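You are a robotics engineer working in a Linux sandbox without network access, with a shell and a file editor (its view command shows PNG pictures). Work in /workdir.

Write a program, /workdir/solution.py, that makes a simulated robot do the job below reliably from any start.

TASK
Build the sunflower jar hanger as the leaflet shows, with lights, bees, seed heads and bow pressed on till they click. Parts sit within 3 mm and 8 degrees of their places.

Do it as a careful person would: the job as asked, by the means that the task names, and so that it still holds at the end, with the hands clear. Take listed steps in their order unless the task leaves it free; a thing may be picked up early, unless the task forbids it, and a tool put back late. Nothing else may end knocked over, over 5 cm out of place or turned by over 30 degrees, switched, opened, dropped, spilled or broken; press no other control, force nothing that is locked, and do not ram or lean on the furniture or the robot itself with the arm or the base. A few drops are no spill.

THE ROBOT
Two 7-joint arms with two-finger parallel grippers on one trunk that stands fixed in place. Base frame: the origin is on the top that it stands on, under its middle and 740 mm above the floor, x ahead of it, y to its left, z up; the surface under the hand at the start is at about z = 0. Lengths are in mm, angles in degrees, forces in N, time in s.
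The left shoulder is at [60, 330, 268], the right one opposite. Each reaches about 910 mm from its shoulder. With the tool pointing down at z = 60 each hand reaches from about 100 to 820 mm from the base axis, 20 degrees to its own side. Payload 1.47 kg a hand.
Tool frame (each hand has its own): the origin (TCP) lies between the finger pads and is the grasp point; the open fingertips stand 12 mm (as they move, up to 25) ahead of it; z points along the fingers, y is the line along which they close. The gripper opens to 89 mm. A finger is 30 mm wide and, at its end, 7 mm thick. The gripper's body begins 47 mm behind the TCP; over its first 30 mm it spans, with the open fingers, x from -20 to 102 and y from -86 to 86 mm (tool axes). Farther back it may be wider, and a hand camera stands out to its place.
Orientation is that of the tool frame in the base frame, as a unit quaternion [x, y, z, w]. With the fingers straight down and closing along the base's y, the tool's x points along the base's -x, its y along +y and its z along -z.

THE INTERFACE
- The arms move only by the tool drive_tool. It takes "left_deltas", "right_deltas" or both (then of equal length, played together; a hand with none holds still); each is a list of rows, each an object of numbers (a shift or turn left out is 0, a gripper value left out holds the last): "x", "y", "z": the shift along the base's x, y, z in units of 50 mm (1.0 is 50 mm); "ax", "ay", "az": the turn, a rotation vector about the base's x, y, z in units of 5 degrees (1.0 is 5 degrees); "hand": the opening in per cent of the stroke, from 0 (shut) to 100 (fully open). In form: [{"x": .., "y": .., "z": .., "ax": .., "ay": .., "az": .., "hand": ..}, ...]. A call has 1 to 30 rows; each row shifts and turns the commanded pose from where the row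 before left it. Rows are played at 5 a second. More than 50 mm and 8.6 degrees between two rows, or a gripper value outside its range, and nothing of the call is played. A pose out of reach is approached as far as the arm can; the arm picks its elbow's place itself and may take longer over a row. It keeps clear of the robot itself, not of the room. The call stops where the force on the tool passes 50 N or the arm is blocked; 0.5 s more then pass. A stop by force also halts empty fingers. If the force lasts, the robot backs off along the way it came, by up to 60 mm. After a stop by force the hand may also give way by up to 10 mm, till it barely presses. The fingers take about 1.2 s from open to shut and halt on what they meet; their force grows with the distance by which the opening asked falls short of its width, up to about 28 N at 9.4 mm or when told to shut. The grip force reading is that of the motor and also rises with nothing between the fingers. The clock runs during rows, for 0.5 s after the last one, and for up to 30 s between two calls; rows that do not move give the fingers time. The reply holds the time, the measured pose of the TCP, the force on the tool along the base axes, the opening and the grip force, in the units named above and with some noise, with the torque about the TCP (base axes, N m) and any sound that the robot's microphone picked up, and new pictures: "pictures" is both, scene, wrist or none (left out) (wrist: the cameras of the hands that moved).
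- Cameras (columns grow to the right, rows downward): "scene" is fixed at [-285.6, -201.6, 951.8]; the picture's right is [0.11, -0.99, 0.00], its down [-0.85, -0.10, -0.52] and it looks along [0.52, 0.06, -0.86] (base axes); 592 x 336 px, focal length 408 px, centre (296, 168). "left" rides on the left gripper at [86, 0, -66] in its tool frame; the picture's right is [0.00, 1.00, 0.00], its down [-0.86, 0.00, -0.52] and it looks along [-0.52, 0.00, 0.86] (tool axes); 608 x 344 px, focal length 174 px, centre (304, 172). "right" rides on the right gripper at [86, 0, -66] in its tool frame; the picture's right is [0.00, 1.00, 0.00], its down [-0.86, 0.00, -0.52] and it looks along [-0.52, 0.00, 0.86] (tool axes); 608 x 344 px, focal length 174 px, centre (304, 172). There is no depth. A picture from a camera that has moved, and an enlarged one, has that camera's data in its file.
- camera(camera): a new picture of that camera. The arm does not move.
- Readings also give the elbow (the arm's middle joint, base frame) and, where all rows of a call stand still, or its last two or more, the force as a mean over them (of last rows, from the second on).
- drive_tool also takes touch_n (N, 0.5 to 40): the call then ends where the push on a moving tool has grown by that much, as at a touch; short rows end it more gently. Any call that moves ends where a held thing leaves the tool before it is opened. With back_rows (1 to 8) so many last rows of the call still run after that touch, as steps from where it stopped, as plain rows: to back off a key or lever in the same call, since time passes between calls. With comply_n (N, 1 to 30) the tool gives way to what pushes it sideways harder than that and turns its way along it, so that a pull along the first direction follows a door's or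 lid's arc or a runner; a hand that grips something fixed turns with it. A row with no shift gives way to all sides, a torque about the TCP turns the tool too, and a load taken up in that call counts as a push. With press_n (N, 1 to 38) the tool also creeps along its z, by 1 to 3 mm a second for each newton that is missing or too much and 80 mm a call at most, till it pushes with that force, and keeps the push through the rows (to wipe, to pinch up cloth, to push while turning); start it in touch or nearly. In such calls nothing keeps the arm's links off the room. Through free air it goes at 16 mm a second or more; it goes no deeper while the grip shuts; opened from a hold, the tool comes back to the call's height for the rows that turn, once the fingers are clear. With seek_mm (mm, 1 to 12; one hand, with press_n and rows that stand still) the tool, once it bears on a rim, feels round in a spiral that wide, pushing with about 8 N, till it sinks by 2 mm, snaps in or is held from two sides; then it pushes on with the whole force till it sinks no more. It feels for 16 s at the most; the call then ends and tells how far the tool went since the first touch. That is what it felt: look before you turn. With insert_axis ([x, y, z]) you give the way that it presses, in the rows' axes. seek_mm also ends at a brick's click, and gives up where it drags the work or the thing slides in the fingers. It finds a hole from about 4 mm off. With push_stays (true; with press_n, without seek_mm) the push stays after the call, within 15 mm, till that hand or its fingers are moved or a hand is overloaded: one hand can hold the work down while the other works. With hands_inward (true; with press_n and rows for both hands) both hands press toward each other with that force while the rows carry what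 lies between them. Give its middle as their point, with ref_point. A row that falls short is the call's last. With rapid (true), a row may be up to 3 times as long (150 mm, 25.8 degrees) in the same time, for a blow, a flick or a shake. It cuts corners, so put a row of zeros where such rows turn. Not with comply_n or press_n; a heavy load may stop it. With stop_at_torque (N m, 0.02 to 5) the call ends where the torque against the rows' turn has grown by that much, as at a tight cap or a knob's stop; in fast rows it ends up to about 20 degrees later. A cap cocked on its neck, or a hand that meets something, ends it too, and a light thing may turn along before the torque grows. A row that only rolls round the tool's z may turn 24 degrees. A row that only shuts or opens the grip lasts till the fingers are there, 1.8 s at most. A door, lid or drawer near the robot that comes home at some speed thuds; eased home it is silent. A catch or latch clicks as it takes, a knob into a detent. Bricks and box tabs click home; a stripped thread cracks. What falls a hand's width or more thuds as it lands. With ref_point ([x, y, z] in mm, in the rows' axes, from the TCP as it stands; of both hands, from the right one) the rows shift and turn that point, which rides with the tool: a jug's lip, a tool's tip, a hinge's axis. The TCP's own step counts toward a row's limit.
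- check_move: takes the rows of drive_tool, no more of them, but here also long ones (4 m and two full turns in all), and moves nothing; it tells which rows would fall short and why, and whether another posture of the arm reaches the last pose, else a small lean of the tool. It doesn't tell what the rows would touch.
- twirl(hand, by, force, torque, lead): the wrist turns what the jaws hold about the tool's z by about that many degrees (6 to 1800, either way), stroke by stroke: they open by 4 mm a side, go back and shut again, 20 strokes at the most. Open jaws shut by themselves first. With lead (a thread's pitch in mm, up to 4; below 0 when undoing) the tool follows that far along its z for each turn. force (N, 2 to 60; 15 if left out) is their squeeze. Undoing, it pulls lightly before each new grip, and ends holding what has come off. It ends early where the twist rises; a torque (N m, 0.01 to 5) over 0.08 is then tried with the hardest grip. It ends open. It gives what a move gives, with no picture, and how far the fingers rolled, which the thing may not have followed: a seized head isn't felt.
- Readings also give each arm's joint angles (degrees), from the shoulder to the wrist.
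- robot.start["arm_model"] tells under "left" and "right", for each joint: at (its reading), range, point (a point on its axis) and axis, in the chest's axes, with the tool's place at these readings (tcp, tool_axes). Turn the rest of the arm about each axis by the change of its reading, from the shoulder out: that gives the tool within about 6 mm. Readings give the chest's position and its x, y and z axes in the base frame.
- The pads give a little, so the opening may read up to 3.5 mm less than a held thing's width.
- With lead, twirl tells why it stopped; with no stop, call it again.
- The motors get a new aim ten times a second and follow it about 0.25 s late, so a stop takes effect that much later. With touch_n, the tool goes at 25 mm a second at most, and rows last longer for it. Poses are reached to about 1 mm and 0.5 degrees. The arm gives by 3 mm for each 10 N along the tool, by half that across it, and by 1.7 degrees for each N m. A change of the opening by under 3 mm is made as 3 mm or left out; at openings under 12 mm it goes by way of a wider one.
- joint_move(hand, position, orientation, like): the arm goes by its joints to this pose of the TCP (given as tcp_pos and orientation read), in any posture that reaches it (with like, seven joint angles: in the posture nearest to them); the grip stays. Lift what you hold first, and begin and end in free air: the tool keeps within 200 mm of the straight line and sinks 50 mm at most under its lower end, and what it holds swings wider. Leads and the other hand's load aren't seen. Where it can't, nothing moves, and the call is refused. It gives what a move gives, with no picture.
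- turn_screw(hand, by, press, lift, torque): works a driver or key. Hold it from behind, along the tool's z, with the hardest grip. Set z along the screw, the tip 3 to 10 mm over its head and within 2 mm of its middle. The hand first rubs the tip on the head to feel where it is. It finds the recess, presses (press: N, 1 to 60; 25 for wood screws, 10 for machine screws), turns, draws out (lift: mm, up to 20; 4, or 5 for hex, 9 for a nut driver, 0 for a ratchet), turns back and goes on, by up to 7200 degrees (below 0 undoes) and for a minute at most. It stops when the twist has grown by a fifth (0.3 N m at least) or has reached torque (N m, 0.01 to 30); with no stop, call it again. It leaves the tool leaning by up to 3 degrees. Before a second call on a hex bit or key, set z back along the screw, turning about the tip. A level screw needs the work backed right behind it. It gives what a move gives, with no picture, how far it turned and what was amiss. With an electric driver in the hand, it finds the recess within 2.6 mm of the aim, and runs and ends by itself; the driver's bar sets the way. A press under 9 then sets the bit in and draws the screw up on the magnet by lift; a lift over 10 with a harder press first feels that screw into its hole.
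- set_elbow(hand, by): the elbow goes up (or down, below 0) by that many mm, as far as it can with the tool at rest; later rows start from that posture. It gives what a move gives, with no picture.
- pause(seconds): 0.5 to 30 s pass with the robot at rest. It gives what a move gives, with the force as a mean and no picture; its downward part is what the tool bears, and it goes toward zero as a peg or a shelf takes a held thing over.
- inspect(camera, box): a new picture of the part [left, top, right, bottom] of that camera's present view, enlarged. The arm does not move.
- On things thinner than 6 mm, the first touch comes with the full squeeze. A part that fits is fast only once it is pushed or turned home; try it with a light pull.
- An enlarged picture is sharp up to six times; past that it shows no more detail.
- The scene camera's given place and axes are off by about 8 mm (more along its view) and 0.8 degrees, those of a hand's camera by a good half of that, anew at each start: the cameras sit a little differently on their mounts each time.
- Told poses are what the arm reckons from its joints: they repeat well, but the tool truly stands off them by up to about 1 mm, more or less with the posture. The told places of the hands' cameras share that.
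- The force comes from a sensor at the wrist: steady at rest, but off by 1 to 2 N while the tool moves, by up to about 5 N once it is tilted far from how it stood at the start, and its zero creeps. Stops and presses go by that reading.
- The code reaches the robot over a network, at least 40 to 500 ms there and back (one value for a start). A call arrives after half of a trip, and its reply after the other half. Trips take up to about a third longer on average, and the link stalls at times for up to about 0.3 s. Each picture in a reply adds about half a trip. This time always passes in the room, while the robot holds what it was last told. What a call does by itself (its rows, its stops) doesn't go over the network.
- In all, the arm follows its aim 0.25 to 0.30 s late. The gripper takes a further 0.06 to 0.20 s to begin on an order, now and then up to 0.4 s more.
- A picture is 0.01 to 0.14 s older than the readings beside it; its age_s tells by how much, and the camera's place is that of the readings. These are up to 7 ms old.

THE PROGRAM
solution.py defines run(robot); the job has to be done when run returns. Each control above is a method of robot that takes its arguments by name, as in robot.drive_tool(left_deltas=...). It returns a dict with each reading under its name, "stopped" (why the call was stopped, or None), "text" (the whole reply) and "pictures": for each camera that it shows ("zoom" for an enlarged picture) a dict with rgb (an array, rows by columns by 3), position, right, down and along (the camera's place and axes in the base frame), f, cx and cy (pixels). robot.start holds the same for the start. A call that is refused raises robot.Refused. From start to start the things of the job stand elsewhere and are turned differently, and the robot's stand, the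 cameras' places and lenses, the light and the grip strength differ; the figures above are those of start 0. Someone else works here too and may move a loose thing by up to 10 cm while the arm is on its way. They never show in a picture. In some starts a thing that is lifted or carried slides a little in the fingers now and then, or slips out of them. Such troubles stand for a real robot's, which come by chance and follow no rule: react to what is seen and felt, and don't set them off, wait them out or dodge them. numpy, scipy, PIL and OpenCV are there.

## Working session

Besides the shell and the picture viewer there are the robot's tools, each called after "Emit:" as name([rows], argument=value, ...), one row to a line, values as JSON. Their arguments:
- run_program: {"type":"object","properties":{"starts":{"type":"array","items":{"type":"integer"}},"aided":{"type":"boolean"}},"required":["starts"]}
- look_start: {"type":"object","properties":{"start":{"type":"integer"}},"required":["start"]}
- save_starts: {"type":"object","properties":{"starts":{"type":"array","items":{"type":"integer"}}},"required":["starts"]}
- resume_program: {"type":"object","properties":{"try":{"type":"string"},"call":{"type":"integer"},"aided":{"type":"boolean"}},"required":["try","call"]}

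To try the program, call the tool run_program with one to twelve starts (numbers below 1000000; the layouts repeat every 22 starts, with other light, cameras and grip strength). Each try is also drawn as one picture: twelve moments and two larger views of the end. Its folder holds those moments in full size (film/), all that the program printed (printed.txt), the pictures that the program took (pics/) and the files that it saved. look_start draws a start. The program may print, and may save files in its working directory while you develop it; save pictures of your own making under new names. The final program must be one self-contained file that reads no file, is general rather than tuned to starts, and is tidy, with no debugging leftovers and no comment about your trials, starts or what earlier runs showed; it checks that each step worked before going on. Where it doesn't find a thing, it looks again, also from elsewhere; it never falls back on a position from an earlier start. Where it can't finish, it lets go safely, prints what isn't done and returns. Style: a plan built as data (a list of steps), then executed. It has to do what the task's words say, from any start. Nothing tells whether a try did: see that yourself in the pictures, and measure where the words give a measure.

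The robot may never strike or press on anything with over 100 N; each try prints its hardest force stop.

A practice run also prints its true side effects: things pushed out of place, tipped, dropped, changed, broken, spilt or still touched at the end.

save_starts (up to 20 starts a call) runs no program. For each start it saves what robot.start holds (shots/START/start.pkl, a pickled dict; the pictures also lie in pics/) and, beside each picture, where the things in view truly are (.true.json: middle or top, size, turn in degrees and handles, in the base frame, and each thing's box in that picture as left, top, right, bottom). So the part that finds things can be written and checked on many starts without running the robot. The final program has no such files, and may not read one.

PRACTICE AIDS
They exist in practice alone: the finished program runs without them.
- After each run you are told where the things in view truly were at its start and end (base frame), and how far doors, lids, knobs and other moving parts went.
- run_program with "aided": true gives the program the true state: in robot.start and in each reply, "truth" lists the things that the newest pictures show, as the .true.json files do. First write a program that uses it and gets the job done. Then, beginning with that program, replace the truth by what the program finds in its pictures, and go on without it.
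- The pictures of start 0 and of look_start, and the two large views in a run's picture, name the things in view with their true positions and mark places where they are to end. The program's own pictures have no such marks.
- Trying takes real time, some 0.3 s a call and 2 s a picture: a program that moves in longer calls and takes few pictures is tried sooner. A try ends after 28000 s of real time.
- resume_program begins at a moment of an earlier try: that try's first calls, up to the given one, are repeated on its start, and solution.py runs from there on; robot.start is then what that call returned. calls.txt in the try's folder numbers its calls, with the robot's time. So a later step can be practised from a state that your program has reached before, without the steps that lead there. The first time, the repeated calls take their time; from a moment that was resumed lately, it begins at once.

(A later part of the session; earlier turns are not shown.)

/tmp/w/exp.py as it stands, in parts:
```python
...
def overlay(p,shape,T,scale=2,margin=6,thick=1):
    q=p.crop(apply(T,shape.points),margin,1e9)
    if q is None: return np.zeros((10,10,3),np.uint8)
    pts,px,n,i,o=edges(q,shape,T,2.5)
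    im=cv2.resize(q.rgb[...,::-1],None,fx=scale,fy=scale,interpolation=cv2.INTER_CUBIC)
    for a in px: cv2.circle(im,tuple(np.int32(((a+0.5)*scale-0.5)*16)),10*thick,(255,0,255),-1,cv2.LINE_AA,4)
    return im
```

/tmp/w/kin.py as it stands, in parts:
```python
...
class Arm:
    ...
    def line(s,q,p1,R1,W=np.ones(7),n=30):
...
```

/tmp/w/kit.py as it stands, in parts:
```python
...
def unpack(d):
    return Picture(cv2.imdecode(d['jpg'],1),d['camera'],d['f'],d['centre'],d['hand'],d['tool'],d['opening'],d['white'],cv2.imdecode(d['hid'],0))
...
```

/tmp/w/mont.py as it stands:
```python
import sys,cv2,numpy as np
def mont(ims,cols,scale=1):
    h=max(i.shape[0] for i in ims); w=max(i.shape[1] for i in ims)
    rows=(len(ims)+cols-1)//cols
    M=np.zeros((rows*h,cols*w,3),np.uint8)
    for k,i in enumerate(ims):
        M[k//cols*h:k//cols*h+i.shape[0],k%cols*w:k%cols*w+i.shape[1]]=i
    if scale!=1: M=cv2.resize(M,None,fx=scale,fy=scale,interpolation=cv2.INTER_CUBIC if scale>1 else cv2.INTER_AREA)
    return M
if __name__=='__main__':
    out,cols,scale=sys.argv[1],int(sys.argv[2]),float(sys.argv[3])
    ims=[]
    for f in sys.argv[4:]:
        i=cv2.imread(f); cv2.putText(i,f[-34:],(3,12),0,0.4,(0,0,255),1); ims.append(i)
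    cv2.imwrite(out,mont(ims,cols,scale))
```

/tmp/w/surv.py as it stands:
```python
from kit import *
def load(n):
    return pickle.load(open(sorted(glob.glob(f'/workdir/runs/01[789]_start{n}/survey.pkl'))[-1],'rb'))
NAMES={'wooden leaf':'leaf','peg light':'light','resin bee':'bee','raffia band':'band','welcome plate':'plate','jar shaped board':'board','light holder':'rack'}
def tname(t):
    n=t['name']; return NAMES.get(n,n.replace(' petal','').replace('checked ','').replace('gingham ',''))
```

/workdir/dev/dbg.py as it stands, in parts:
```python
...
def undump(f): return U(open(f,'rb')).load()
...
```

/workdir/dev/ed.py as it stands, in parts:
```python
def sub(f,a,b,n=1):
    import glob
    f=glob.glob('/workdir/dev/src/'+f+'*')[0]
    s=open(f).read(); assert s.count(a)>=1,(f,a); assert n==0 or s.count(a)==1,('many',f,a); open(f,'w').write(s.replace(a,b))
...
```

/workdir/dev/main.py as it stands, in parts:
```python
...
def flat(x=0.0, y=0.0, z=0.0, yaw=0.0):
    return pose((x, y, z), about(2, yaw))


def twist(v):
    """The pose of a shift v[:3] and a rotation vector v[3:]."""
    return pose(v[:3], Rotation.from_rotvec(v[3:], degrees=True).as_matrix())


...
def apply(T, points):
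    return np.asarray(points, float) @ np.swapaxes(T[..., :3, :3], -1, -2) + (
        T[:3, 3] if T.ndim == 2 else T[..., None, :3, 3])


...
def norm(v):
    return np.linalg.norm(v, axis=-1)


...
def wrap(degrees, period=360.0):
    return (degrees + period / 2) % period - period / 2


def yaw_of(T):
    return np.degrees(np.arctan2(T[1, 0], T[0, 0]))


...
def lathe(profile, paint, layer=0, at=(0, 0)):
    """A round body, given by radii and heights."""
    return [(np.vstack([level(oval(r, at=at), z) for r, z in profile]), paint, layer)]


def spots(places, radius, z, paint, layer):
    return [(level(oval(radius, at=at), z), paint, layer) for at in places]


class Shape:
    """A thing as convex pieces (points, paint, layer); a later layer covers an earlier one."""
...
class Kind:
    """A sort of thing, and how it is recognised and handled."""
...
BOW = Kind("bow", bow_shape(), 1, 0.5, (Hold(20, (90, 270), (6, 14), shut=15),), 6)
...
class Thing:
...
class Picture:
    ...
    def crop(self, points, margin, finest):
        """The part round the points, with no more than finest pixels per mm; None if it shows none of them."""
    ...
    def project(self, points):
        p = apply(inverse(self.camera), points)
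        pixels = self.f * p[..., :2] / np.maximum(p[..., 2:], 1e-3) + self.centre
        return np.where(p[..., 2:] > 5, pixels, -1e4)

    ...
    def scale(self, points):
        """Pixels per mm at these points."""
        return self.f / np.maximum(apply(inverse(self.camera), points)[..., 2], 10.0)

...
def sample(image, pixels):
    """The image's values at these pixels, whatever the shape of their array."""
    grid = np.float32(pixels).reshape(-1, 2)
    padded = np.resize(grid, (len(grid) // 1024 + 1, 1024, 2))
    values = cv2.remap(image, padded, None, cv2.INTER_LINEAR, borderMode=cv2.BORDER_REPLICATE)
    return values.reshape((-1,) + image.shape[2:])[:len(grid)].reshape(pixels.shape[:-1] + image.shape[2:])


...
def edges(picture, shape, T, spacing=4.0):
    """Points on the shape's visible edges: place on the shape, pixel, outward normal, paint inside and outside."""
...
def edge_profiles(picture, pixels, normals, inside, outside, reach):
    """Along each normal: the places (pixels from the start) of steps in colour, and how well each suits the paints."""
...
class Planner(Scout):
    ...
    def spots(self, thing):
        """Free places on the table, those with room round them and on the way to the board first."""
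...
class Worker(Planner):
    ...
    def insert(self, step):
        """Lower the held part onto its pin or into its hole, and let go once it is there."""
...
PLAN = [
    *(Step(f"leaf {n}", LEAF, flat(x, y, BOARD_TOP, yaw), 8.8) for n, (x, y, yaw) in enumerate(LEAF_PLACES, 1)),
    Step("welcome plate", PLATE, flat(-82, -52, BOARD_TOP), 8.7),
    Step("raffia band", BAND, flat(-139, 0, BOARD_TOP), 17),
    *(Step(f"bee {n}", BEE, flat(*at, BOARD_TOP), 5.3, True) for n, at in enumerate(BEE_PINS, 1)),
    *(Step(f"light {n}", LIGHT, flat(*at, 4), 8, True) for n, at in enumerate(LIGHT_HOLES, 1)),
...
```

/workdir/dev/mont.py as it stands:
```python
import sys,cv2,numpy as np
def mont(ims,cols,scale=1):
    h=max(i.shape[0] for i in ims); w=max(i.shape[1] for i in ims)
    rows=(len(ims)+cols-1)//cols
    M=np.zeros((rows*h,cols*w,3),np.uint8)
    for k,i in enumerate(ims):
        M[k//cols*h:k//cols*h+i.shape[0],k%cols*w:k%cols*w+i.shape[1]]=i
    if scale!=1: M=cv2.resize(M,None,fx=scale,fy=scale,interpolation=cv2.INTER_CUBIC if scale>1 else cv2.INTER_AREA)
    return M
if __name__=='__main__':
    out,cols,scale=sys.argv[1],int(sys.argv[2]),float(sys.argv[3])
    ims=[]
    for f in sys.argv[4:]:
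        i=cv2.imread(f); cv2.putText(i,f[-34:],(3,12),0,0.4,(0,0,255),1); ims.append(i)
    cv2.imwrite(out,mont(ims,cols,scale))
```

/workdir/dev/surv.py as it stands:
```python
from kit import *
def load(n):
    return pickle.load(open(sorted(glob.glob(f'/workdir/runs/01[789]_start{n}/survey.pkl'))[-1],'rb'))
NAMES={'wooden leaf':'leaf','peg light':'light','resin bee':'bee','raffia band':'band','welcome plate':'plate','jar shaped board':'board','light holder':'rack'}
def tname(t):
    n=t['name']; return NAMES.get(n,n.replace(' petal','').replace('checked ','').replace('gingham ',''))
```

```bash
cd /workdir; cat > dev/t_bow.py <<'E'
import sys; sys.path.insert(0,'/workdir/dev')
from dbg import *
def bow(r,h,rm,hm,rt,H,y0,L,A,q,zc,w0,w1,p,ax,ay,bx,by,cx,cy,dx,dy,ex,ey,z0,z1,th):
    s=np.array([0.04,0.2,0.4,0.6,0.75,0.87,0.95,0.99,1]); 
    y,half,top=y0+L*s,w1-(w1-w0)*(1-s)**p,A*np.sqrt(np.maximum(1-(2*s**q-1)**2,0))
    loop=np.vstack([np.c_[a*half,y,zc+b*top] for a in(-1,1) for b in(-1,1)])
    tails=[np.array([[ax,ay,z0],[bx,by,z0],[cx,cy,z1],pt]) for pt in ([dx,dy,z1],[ex,ey,z1])]
    tails=[np.vstack([t,t-[0,0,th]]) for t in tails]
    pieces=[(c*[1,side,1],'check',layer) for layer,c in zip((0,0,1),(*tails,loop)) for side in(-1,1)]
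    return Shape(pieces+lathe([(r,0),(r,h),(rm,hm),(rt,H)],'gold',1)+spots([(0,0)],rt,H,'gold',2))
x0=np.array([8,11,7.3,14,5.3,16,5,24,7,1.6,7.2,5,11.4,2,7,3,4,9,27,19.5,27,26.5,34,16,4,2,1.])
V=[]
for f in sorted(glob.glob('runs/02[45]_*/st/*_check.pkl')+glob.glob('runs/025_*/st/*_held.pkl')+glob.glob('runs/02[45]_*/st/*_stock.pkl')):
    d=undump(f)
    if 'stock' in f:
        if d['radius']<100 and norm(d['middle'][2]-8)<1:
            for t in d['found']:
                if t.kind is BOW and norm(t.middle-d['middle'])<5 and sum(v[0][:17]==f[:17] and 'stock' in v[0] for v in V)<2: V.append([f,unpack(d['pics'][0]),t.pose,[2,2,.4,.3,.3,3]])
    elif d['thing'].kind is BOW and d['q']>0.9:
        p=replace(unpack(d['pics'][-1]),gloom=0.3)
        if 'check' in f: V.append([f,p,d['board']@PLAN[-1].seat@flat(yaw=wrap(yaw_of(d['thing'].pose)-yaw_of(d['board']))),[.2,.2,.2,.5,.5,3]])
        elif sum(v[0][:17]==f[:17] and 'held' in v[0] for v in V)<2: V.append([f,p,d['thing'].pose,[2,2,2,3,3,3]])
print(len(V),[sum(k in v[0] for v in V) for k in('stock','check','held')])
x=x0.copy(); Y=np.zeros((len(V),6)); n=len(x)
for reach in (2,2,1.2,1.2,0.7,0.7,0.7):
    sh=bow(*x); shs=[bow(*(x+1e-3*e)) for e in np.eye(n)]; rows=[];rhs=[];fd=[]
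    for j,(f,whole,T0,pr) in enumerate(V):
        T=T0@twist(Y[j]); p=whole.crop(apply(T,sh.points),6,7/reach)
        pts,px,nn,i,o=edges(p,sh,T,3)
        d,k=cKDTree(sh.points).query(pts,2); w=(1/(d+1e-3)); w/=w.sum(1,keepdims=True)
        # long tail edges: interpolate between the two corners that the point lies between
        P=sh.points; tail=np.flatnonzero(pts[:,2]<x[24]+0.2)
        I,Jx=np.triu_indices(32,1); 
        for t in tail:
            e=P[Jx]-P[I]; u=np.clip(((pts[t]-P[I])*e).sum(1)/np.maximum((e*e).sum(1),1e-9),0,1); dd=norm(P[I]+u[:,None]*e-pts[t]); b=dd.argmin()
            if dd[b]<0.01: k[t]=I[b],Jx[b]; w[t]=1-u[b],u[b]
        sc=p.scale(apply(T,pts))[:,None]
        J=np.zeros((len(pts),n+6*len(V)))
        J[:,:n]=np.array([((p.project(apply(T,pts+((s.points-sh.points)[k]*w[...,None]).sum(1)))-px)*nn).sum(1)/1e-3 for s in shs]).T/sc
        J[:,n+6*j:n+6*j+6]=np.array([((p.project(apply(T@twist(1e-3*e),pts))-px)*nn).sum(1)/1e-3 for e in np.eye(6)]).T/sc
        at,wo=edge_profiles(p,px,nn,i,o,8); at=at/sc
        W=wo/(1+(at/(reach/2))**2)**2; b=W.argmax(1); r=np.arange(len(b)); ww=np.sqrt(W[r,b]*100/max(len(b),100))*3
        rows.append(J*ww[:,None]); rhs.append(at[r,b]*ww); fd.append((wo*(abs(at)<0.25+1/sc)).max(1).mean())
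    pri=np.r_[np.full(n,0.7),1/np.ravel([v[3] for v in V])]; pri[[9,13]]=3
    dx=np.linalg.lstsq(np.vstack(rows+[np.diag(pri)]),np.concatenate(rhs+[np.r_[x0-x,-Y.ravel()]*pri]),rcond=None)[0]
    x+=dx[:n]; Y+=dx[n:].reshape(-1,6); print(reach,np.round(np.mean(fd),2),end=' ')
print(dict(zip(bow.__code__.co_varnames,x.round(2).tolist())))
for v,y,g in zip(V,Y,fd):
    if 'stock' not in v[0]: print(v[0][5:17],v[0][-9:-4],y.round(1),'%.2f'%g)
K=Kind('bow',bow(*x),1,.5)
ims=[]
for j in [j for j,v in enumerate(V) if 'check' in v[0]][1:6:2]+[j for j,v in enumerate(V) if 'held' in v[0]][1:6:2]:
    im=overlay(V[j][1],[Thing(K,V[j][2]@twist(Y[j]))],1,3); k=min(520/im.shape[1],430/im.shape[0]); ims.append(overlay(V[j][1],[Thing(K,V[j][2]@twist(Y[j]))],k,3))
cv2.imwrite('v/a.png',mont(ims,3))
E
python3 dev/t_bow.py
```

```text
Traceback (most recent call last):
  File "/workdir/dev/t_bow.py", line 16, in <module>
    if d['radius']<100 and norm(d['middle'][2]-8)<1:
                           ~~~~^^^^^^^^^^^^^^^^^^
  File "/workdir/dev/main.py", line 83, in norm
    return np.linalg.norm(v, axis=-1)
           ~~~~~~~~~~~~~~^^^^^^^^^^^^
numpy.exceptions.AxisError: axis -1 is out of bounds for array of dimension 0
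```

View /workdir/v/a.png

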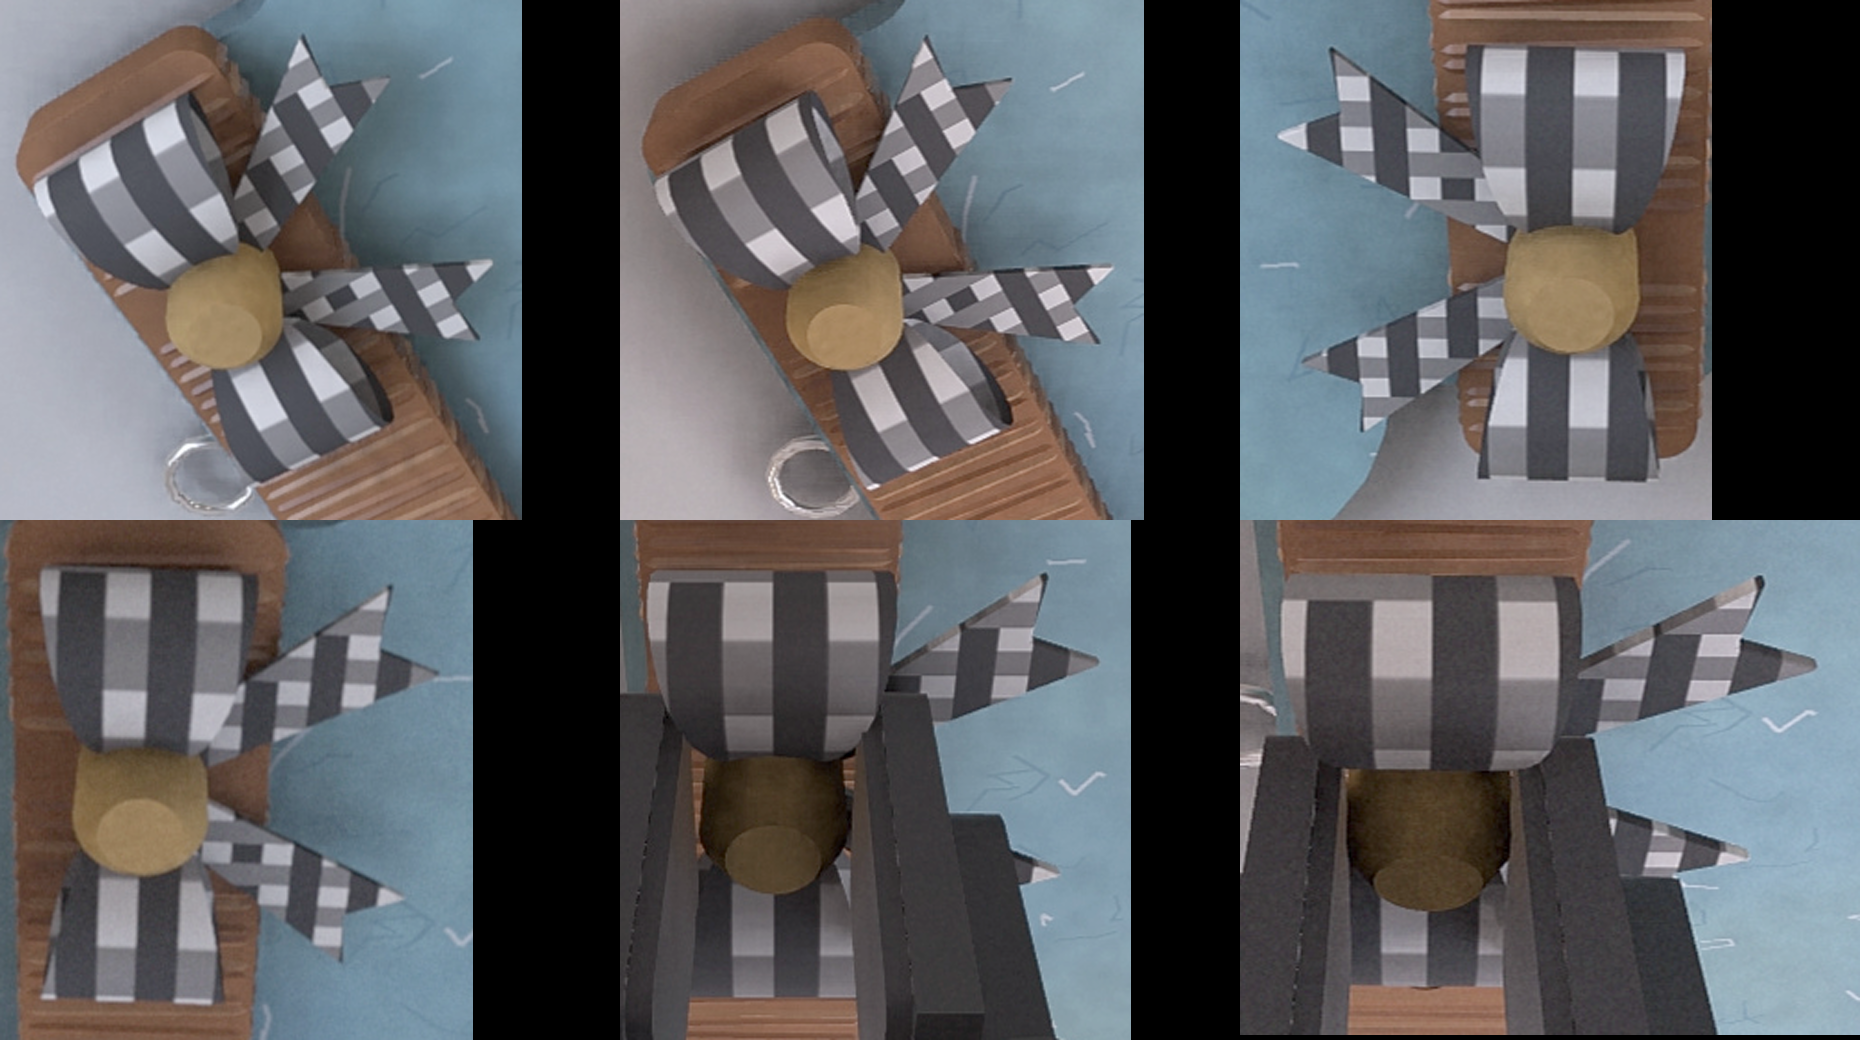

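```bash
cd /workdir; sed -i "s/norm(d\['middle'\]\[2\]-8)/abs(d['middle'][2]-8)/" dev/t_bow.py; python3 dev/t_bow.py
```

```text
32 [13, 7, 12]
2 0.53 2 0.58 1.2 0.6 1.2 0.61 0.7 0.61 0.7 0.61 0.7 0.61 {'r': 8.02, 'h': 9.37, 'rm': 7.95, 'hm': 12.43, 'rt': 5.08, 'H': 16.37, 'y0': 5.77, 'L': 23.18, 'A': 6.72, 'q': 1.65, 'zc': 7.62, 'w0': 6.08, 'w1': 11.59, 'p': 1.8, 'ax': 6.86, 'ay': 2.47, 'bx': 4.38, 'by': 8.38, 'cx': 27.24, 'cy': 18.83, 'dx': 28.0, 'dy': 27.0, 'ex': 34.93, 'ey': 15.93, 'z0': 4.11, 'z1': 3.32, 'th': 1.33}
024_start16/ check [ 0.  -0.1  0.  -0.  -0.   0.8] 0.55
024_start5/s check [ 0.1 -0.  -0.   0.   0.1  0.9] 0.60
024_start9/s check [ 0.1 -0.1 -0.   0.2  0.1 -1.3] 0.60
025_start10/ _held [-0.5 -0.9 -0.9 -0.3  3.8 -1.4] 0.73
025_start10/ _held [-0.7 -1.4 -1.1 -1.1  4.5 -1.6] 0.70
025_start10/ check [ 0.  -0.1  0.   0.1 -0.   1. ] 0.61
025_start11/ _held [-0.2  0.4 -0.3  0.1  0.9  0.6] 0.68
025_start11/ _held [-0.1  1.   0.2  0.5  0.4  0.9] 0.68
025_start14/ _held [-0.7 -0.6 -0.6 -1.1  3.8 -1.1] 0.68
025_start14/ _held [-0.8 -1.3 -1.  -0.8  4.9 -0.9] 0.69
025_start14/ check [ 0.1  0.  -0.  -0.   0.   1. ] 0.64
025_start16/ _held [-0.2 -0.4 -0.3 -0.7  2.9 -0.1] 0.67
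025_start16/ _held [-0.3 -0.1 -0.3 -0.   3.7 -0.7] 0.69
025_start16/ check [ 0.1  0.1  0.  -0.1  0.  -0.6] 0.62
025_start5/s _held [-0.2  0.5 -0.1  0.5  1.   0.8] 0.71
025_start5/s _held [-0.1  0.7 -0.   0.6  0.6  1.2] 0.70
025_start5/s check [ 0.1 -0.   0.   0.   0.   0.6] 0.64
025_start9/s _held [-0.2  0.5 -0.2  0.5  1.   0.8] 0.71
025_start9/s _held [-0.3  0.7 -0.   0.3  1.6  0.1] 0.71
```

View /workdir/v/a.png

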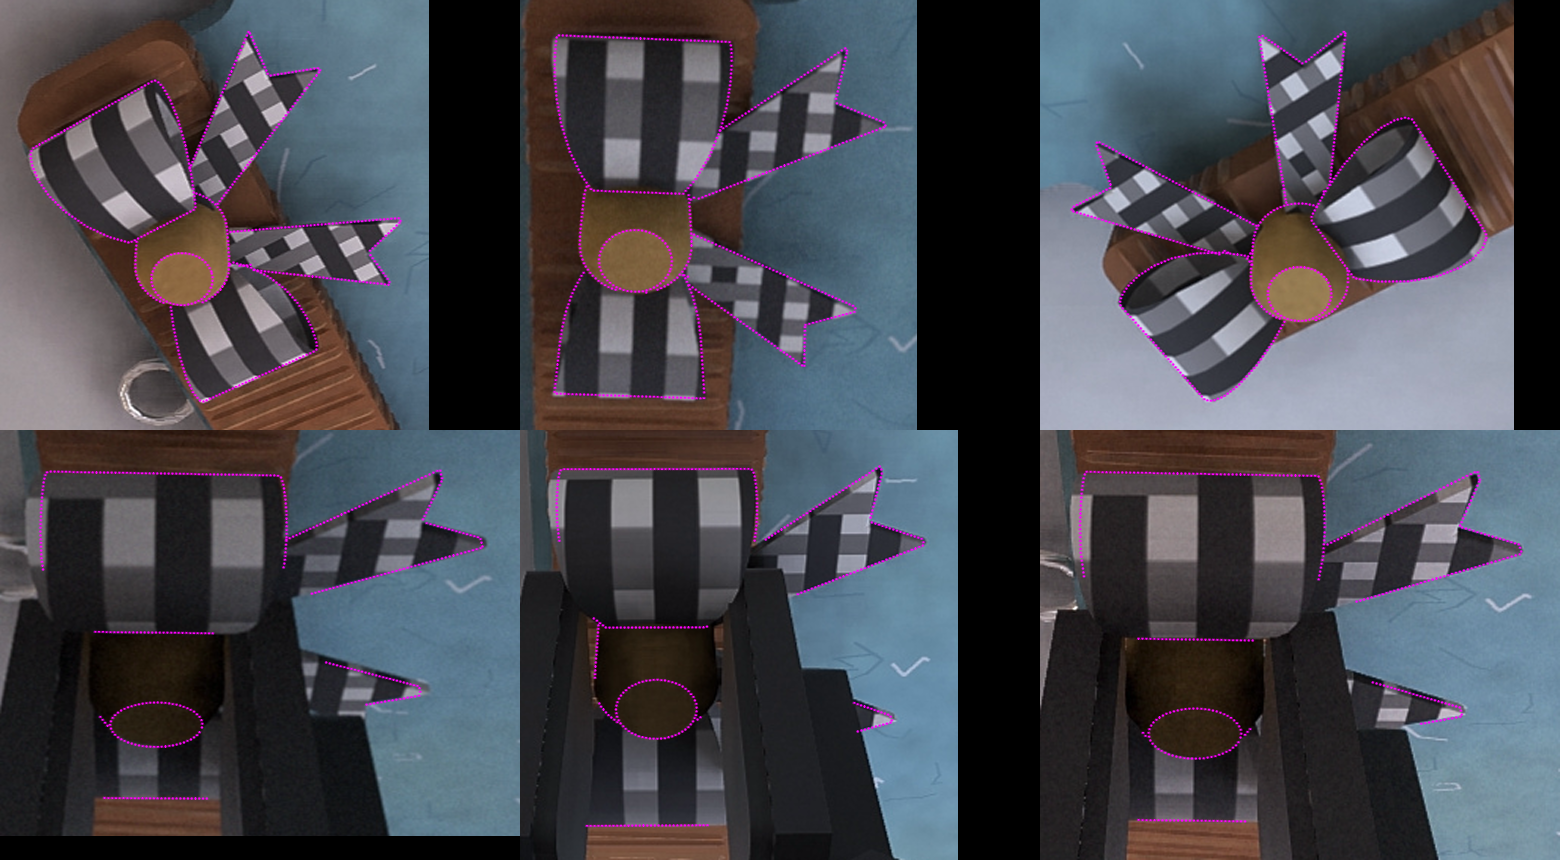

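```bash
cd /workdir; python3 - <<'E'
import sys; sys.path.insert(0,'dev')
from dbg import *
ims=[]
for f in ['025_start14/st/0374_check','025_start10/st/0247_check','024_start9/st/1119_check']+[sorted(glob.glob(f'runs/025_start{k}/st/*_held.pkl'))[-9][5:-4] for k in (10,5,14)]:
    d=undump('runs/'+f+'.pkl'); p=unpack(d['pics'][-1]); T=d['thing'].pose
    # rectify onto the plane z=13 of the bow
    g=np.mgrid[-16:16:0.1,-32:32:0.1].transpose(1,2,0)
    s=np.clip((np.abs(g[...,1])-5.77)/23.18,0,1); z=7.62+6.72*np.sqrt(np.maximum(1-(2*s**1.65-1)**2,0))
    px=p.project(apply(T,np.dstack([g,z]).reshape(-1,3))).reshape(*z.shape,2)
    im=sample(p.rgb,px)[...,::-1]; im=(255*(im/255.)**0.6).astype(np.uint8).copy()
    for x in (-11.6,0,11.6): cv2.line(im,(0,int(x*10+160)),(640,int(x*10+160)),(0,0,255),1)
    ims.append(im)
cv2.imwrite('v/a.png',mont(ims,3,0.8))
E
```

```text
(no output)
```

View /workdir/v/a.png

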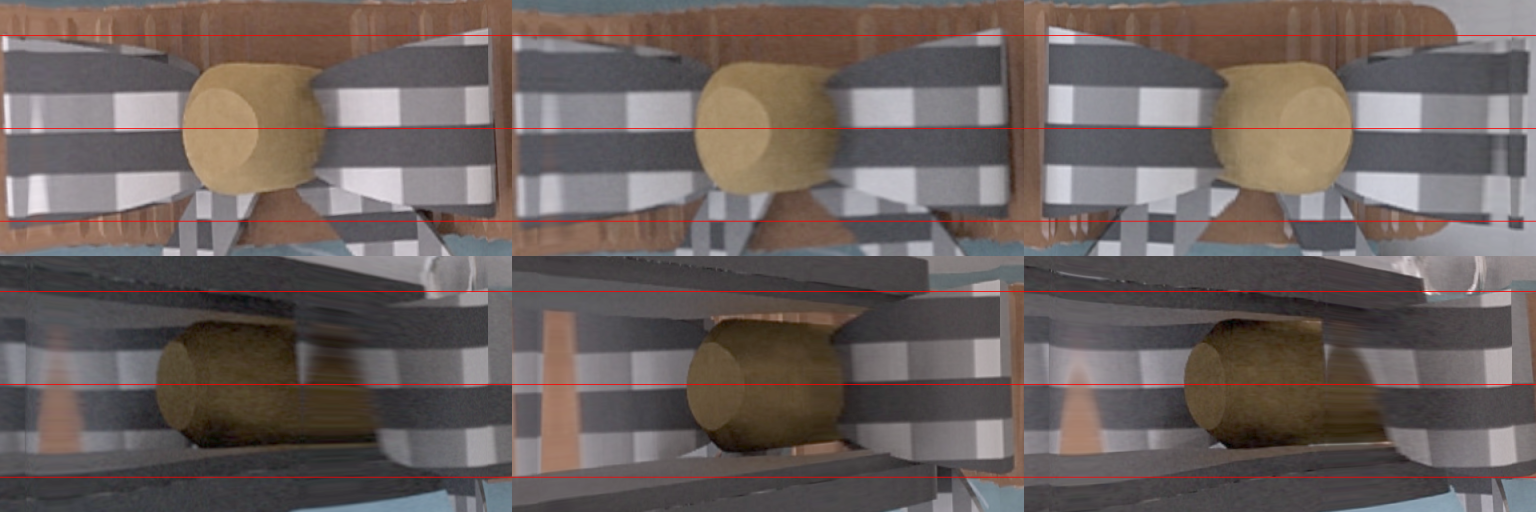

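```bash
cd /workdir; python3 - <<'E'
s=open('dev/t_bow.py').read()
s=s.replace("""    pieces=[(c*[1,side,1],'check',layer) for layer,c in zip((0,0,1),(*tails,loop)) for side in(-1,1)]
""","""    pieces=[(c*[1,side,1],'check',0) for c in tails for side in(-1,1)]
    for k,(a,b) in enumerate(zip(range(-15,15,5),range(-10,20,5))):
        m=np.tile(s>[0.55,0,0][min(k,5-k)],4)
        pieces+=[(np.c_[np.clip(loop[m,0],a,b),side*loop[m,1],loop[m,2]],('check','black')[k%2],1) for side in(-1,1)]
""").replace("x0=np.array([8,11,7.3,14,5.3,16,5,24,7,1.6,7.2,5,11.4,2,7,3,4,9,27,19.5,27,26.5,34,16,4,2,1.])","x0=np.array([8,9.4,7.95,12.4,5.1,16.2,5.8,23.2,6.7,1.65,7.6,6,12,1.6,6.9,2.5,4.4,8.4,27.2,18.8,28,27,35,16,4.1,3.3,1.3])")
open('dev/t_bow.py','w').write(s)
E
python3 dev/t_bow.py
```

```text
32 [13, 7, 12]
2 0.49 2 0.62 1.2 0.63 1.2 0.64 0.7 0.65 0.7 0.65 0.7 0.65 {'r': 8.08, 'h': 8.41, 'rm': 8.0, 'hm': 12.37, 'rt': 5.06, 'H': 16.37, 'y0': 6.15, 'L': 22.84, 'A': 6.63, 'q': 1.62, 'zc': 7.82, 'w0': 6.39, 'w1': 11.78, 'p': 1.71, 'ax': 6.53, 'ay': 2.0, 'bx': 5.0, 'by': 8.72, 'cx': 27.07, 'cy': 19.02, 'dx': 28.08, 'dy': 27.38, 'ex': 35.06, 'ey': 15.8, 'z0': 3.21, 'z1': 2.55, 'th': -0.7}
024_start16/ check [ 0.1 -0.  -0.  -0.   0.1  0.9] 0.58
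024_start5/s check [ 0.1  0.  -0.1  0.   0.2  1. ] 0.60
024_start9/s check [ 0.2 -0.1 -0.   0.1  0.3 -1.3] 0.59
025_start10/ _held [-0.1  0.7 -0.1  0.4  2.6  0.4] 0.68
025_start10/ _held [-0.1  0.1 -0.4 -0.4  3.2  0.4] 0.68
025_start10/ check [ 0.1 -0.   0.   0.   0.1  1. ] 0.63
025_start11/ _held [0.1 1.2 0.4 1.  0.1 1.7] 0.76
025_start11/ _held [ 0.1  1.6  0.8  1.2 -0.2  1.8] 0.74
025_start14/ _held [-0.4  0.4 -0.1 -0.6  3.3 -0.1] 0.70
025_start14/ _held [-0.5 -0.4 -0.5 -0.4  4.3  0.1] 0.70
025_start14/ check [ 0.2  0.  -0.  -0.1  0.1  1. ] 0.65
025_start16/ _held [ 0.1 -1.6  0.3 -1.1  2.5 -0.8] 0.70
025_start16/ _held [ 0.9 -1.1  0.  -0.6  2.8 -1.8] 0.71
025_start16/ check [ 0.1  0.1 -0.  -0.1  0.1 -0.7] 0.63
025_start5/s _held [-0.1  1.1  0.3  1.1  0.6  1.6] 0.78
025_start5/s _held [0.1 1.2 0.4 1.1 0.3 1.9] 0.75
025_start5/s check [ 0.1  0.  -0.  -0.   0.2  0.6] 0.65
025_start9/s _held [ 0.2  1.   0.2  1.  -0.1  1.9] 0.73
025_start9/s _held [0.1 1.5 0.6 1.2 0.  1.7] 0.73
```

View /workdir/v/a.png

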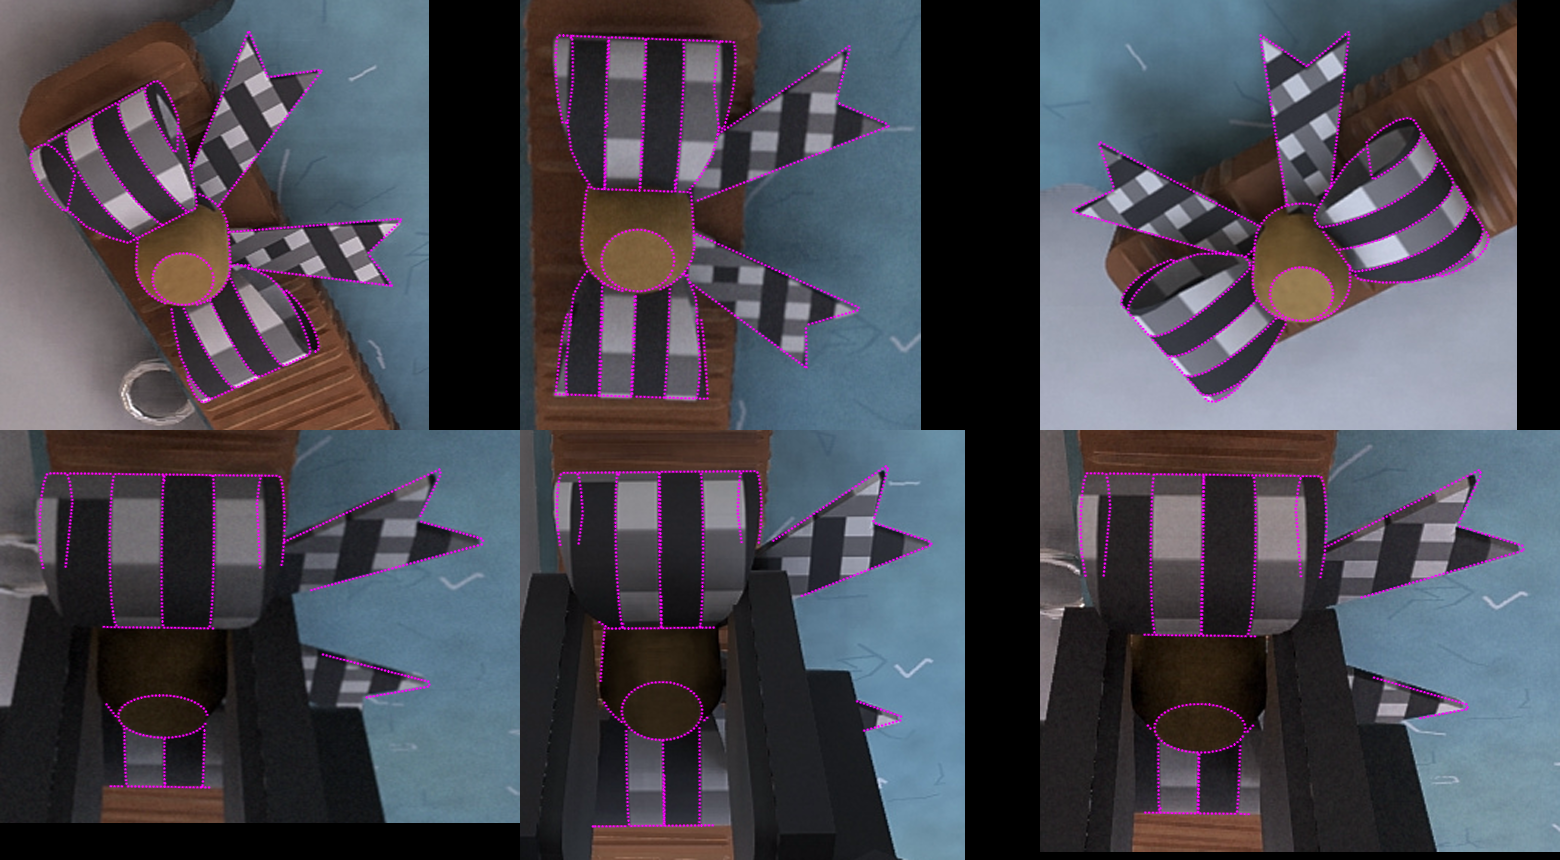

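```bash
cd /workdir; awk '/CHECK bow False/{f=1} f' runs/025_start11/trace.txt | cut -c1-170 | grep -v PRINT | head -24; python3 - <<'E'
import cv2,sys,glob
sys.path.insert(0,'dev')
from mont import mont
fs=[]
for s,n in((11,262),(9,280)):
    L=sorted(glob.glob(f'runs/025_start{s}/ov/*')); L=[f for f in L if int(f.split('/')[-1][:4])>=n and 'board' not in f]; fs+=L[:3]
ims=[]
for f in fs:
    i=cv2.imread(f); k=min(480/i.shape[1],400/i.shape[0]); ims.append(cv2.resize(i,None,fx=k,fy=k,interpolation=cv2.INTER_AREA))
cv2.imwrite('v/a.png',mont(ims,3))
E
```

```text
[262 291s]   CHECK bow False q0.39 rel [0.3, -0.3, -0.0, 0.8, -0.3, 1.0] bow@[324.8, -118.9, 30.8] y-87.7 l0.9 
[262 291s] TROUBLE Trouble the bow doesn't sit right
[262 291s]  plan bow cpu0 None
[278 296s]   stock [320.0, -90.0] 444.0 cpu7 found ['rack[333.0, 110.0]', 'leaf[441.0, -181.0]', 'brown seed head[309.0, -474.0]', 'bee[452.0, 142.0]', 'bee[470.0, 230.0]
[278 296s]  plan bow cpu0 None
[291 310s]   stock [321.0, -720.0] 444.0 cpu6 found ['small orange ring[396.0, -625.0]', 'large yellow ring[147.0, -666.0]', 'leaf[233.0, -517.0]', 'leaf[298.0, -618.0]',
[291 310s]  plan bow cpu0 None
[303 323s]   stock [80.0, 149.0] 444.0 cpu5 found ['rack[334.0, 111.0]', 'bee[453.0, 142.0]', 'bee[471.0, 230.0]', 'bee[129.0, 29.0]', 'light[387.0, 198.0]', 'light[503.0
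[303 323s]  plan bow cpu0 None
[319 335s]   stock [560.0, -570.0] 444.0 cpu5 found ['small yellow ring[505.0, -604.0]', 'leaf[235.0, -517.0]', 'red seed head[275.0, -738.0]', 'brown seed head[308.0, -4
[319 335s]  plan bow cpu0 None
[331 351s]   stock [590.0, 270.0] 444.0 cpu3 found ['rack[333.0, 111.0]', 'bee[452.0, 141.0]', 'bee[470.0, 229.0]', 'light[387.0, 197.0]', 'light[399.0, 134.0]', 'light[5
[331 351s]  plan bow cpu0 None
[343 365s]   stock [-10.0, -391.0] 444.0 cpu4 found ['large orange ring[74.0, -463.0]', 'large yellow ring[147.0, -663.0]', 'leaf[232.0, -515.0]', 'brown seed head[307.0,
[343 365s]  plan bow cpu0 None
[358 376s]   stock [260.0, -150.0] 444.0 cpu9 found ['large orange ring[75.0, -465.0]', 'plate[222.0, 51.0]', 'leaf[234.0, -517.0]', 'leaf[440.0, -182.0]', 'brown seed he
[358 376s]  plan bow cpu0 None
[374 392s]   stock [560.0, -30.0] 444.0 cpu5 found ['leaf[441.0, -183.0]', 'bee[469.0, 227.0]', 'bee[452.0, 139.0]', 'light[399.0, 131.0]', 'light[502.0, 75.0]', 'light[3
[374 392s]  plan bow cpu0 None
[389 403s]   stock [-70.0, 59.0] 444.0 cpu3 found ['light@[146.4, 241.0, 6.2] y15.2 l89.0 T[147.0, 241.0, 6.0] y109.0 tilt89 z[-2.0, 14.0]', 'bee@[128.9, 29.0, 7.3] y-50.
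[389 403s]  plan bow cpu0 None
[405 413s]   stock [170.0, -630.0] 444.0 cpu7 found ['large orange ring[74.0, -464.0]', 'large yellow ring[147.0, -665.0]', 'small orange ring[396.0, -625.0]', 'small yel
[405 413s]  plan bow cpu0 None
[423 424s]   stock [350.0, -300.0] 444.0 cpu10 found ['small orange ring[397.0, -625.0]', 'plate[222.0, 50.0]', 'small yellow ring[505.0, -603.0]', 'leaf[439.0, -182.0]',
```

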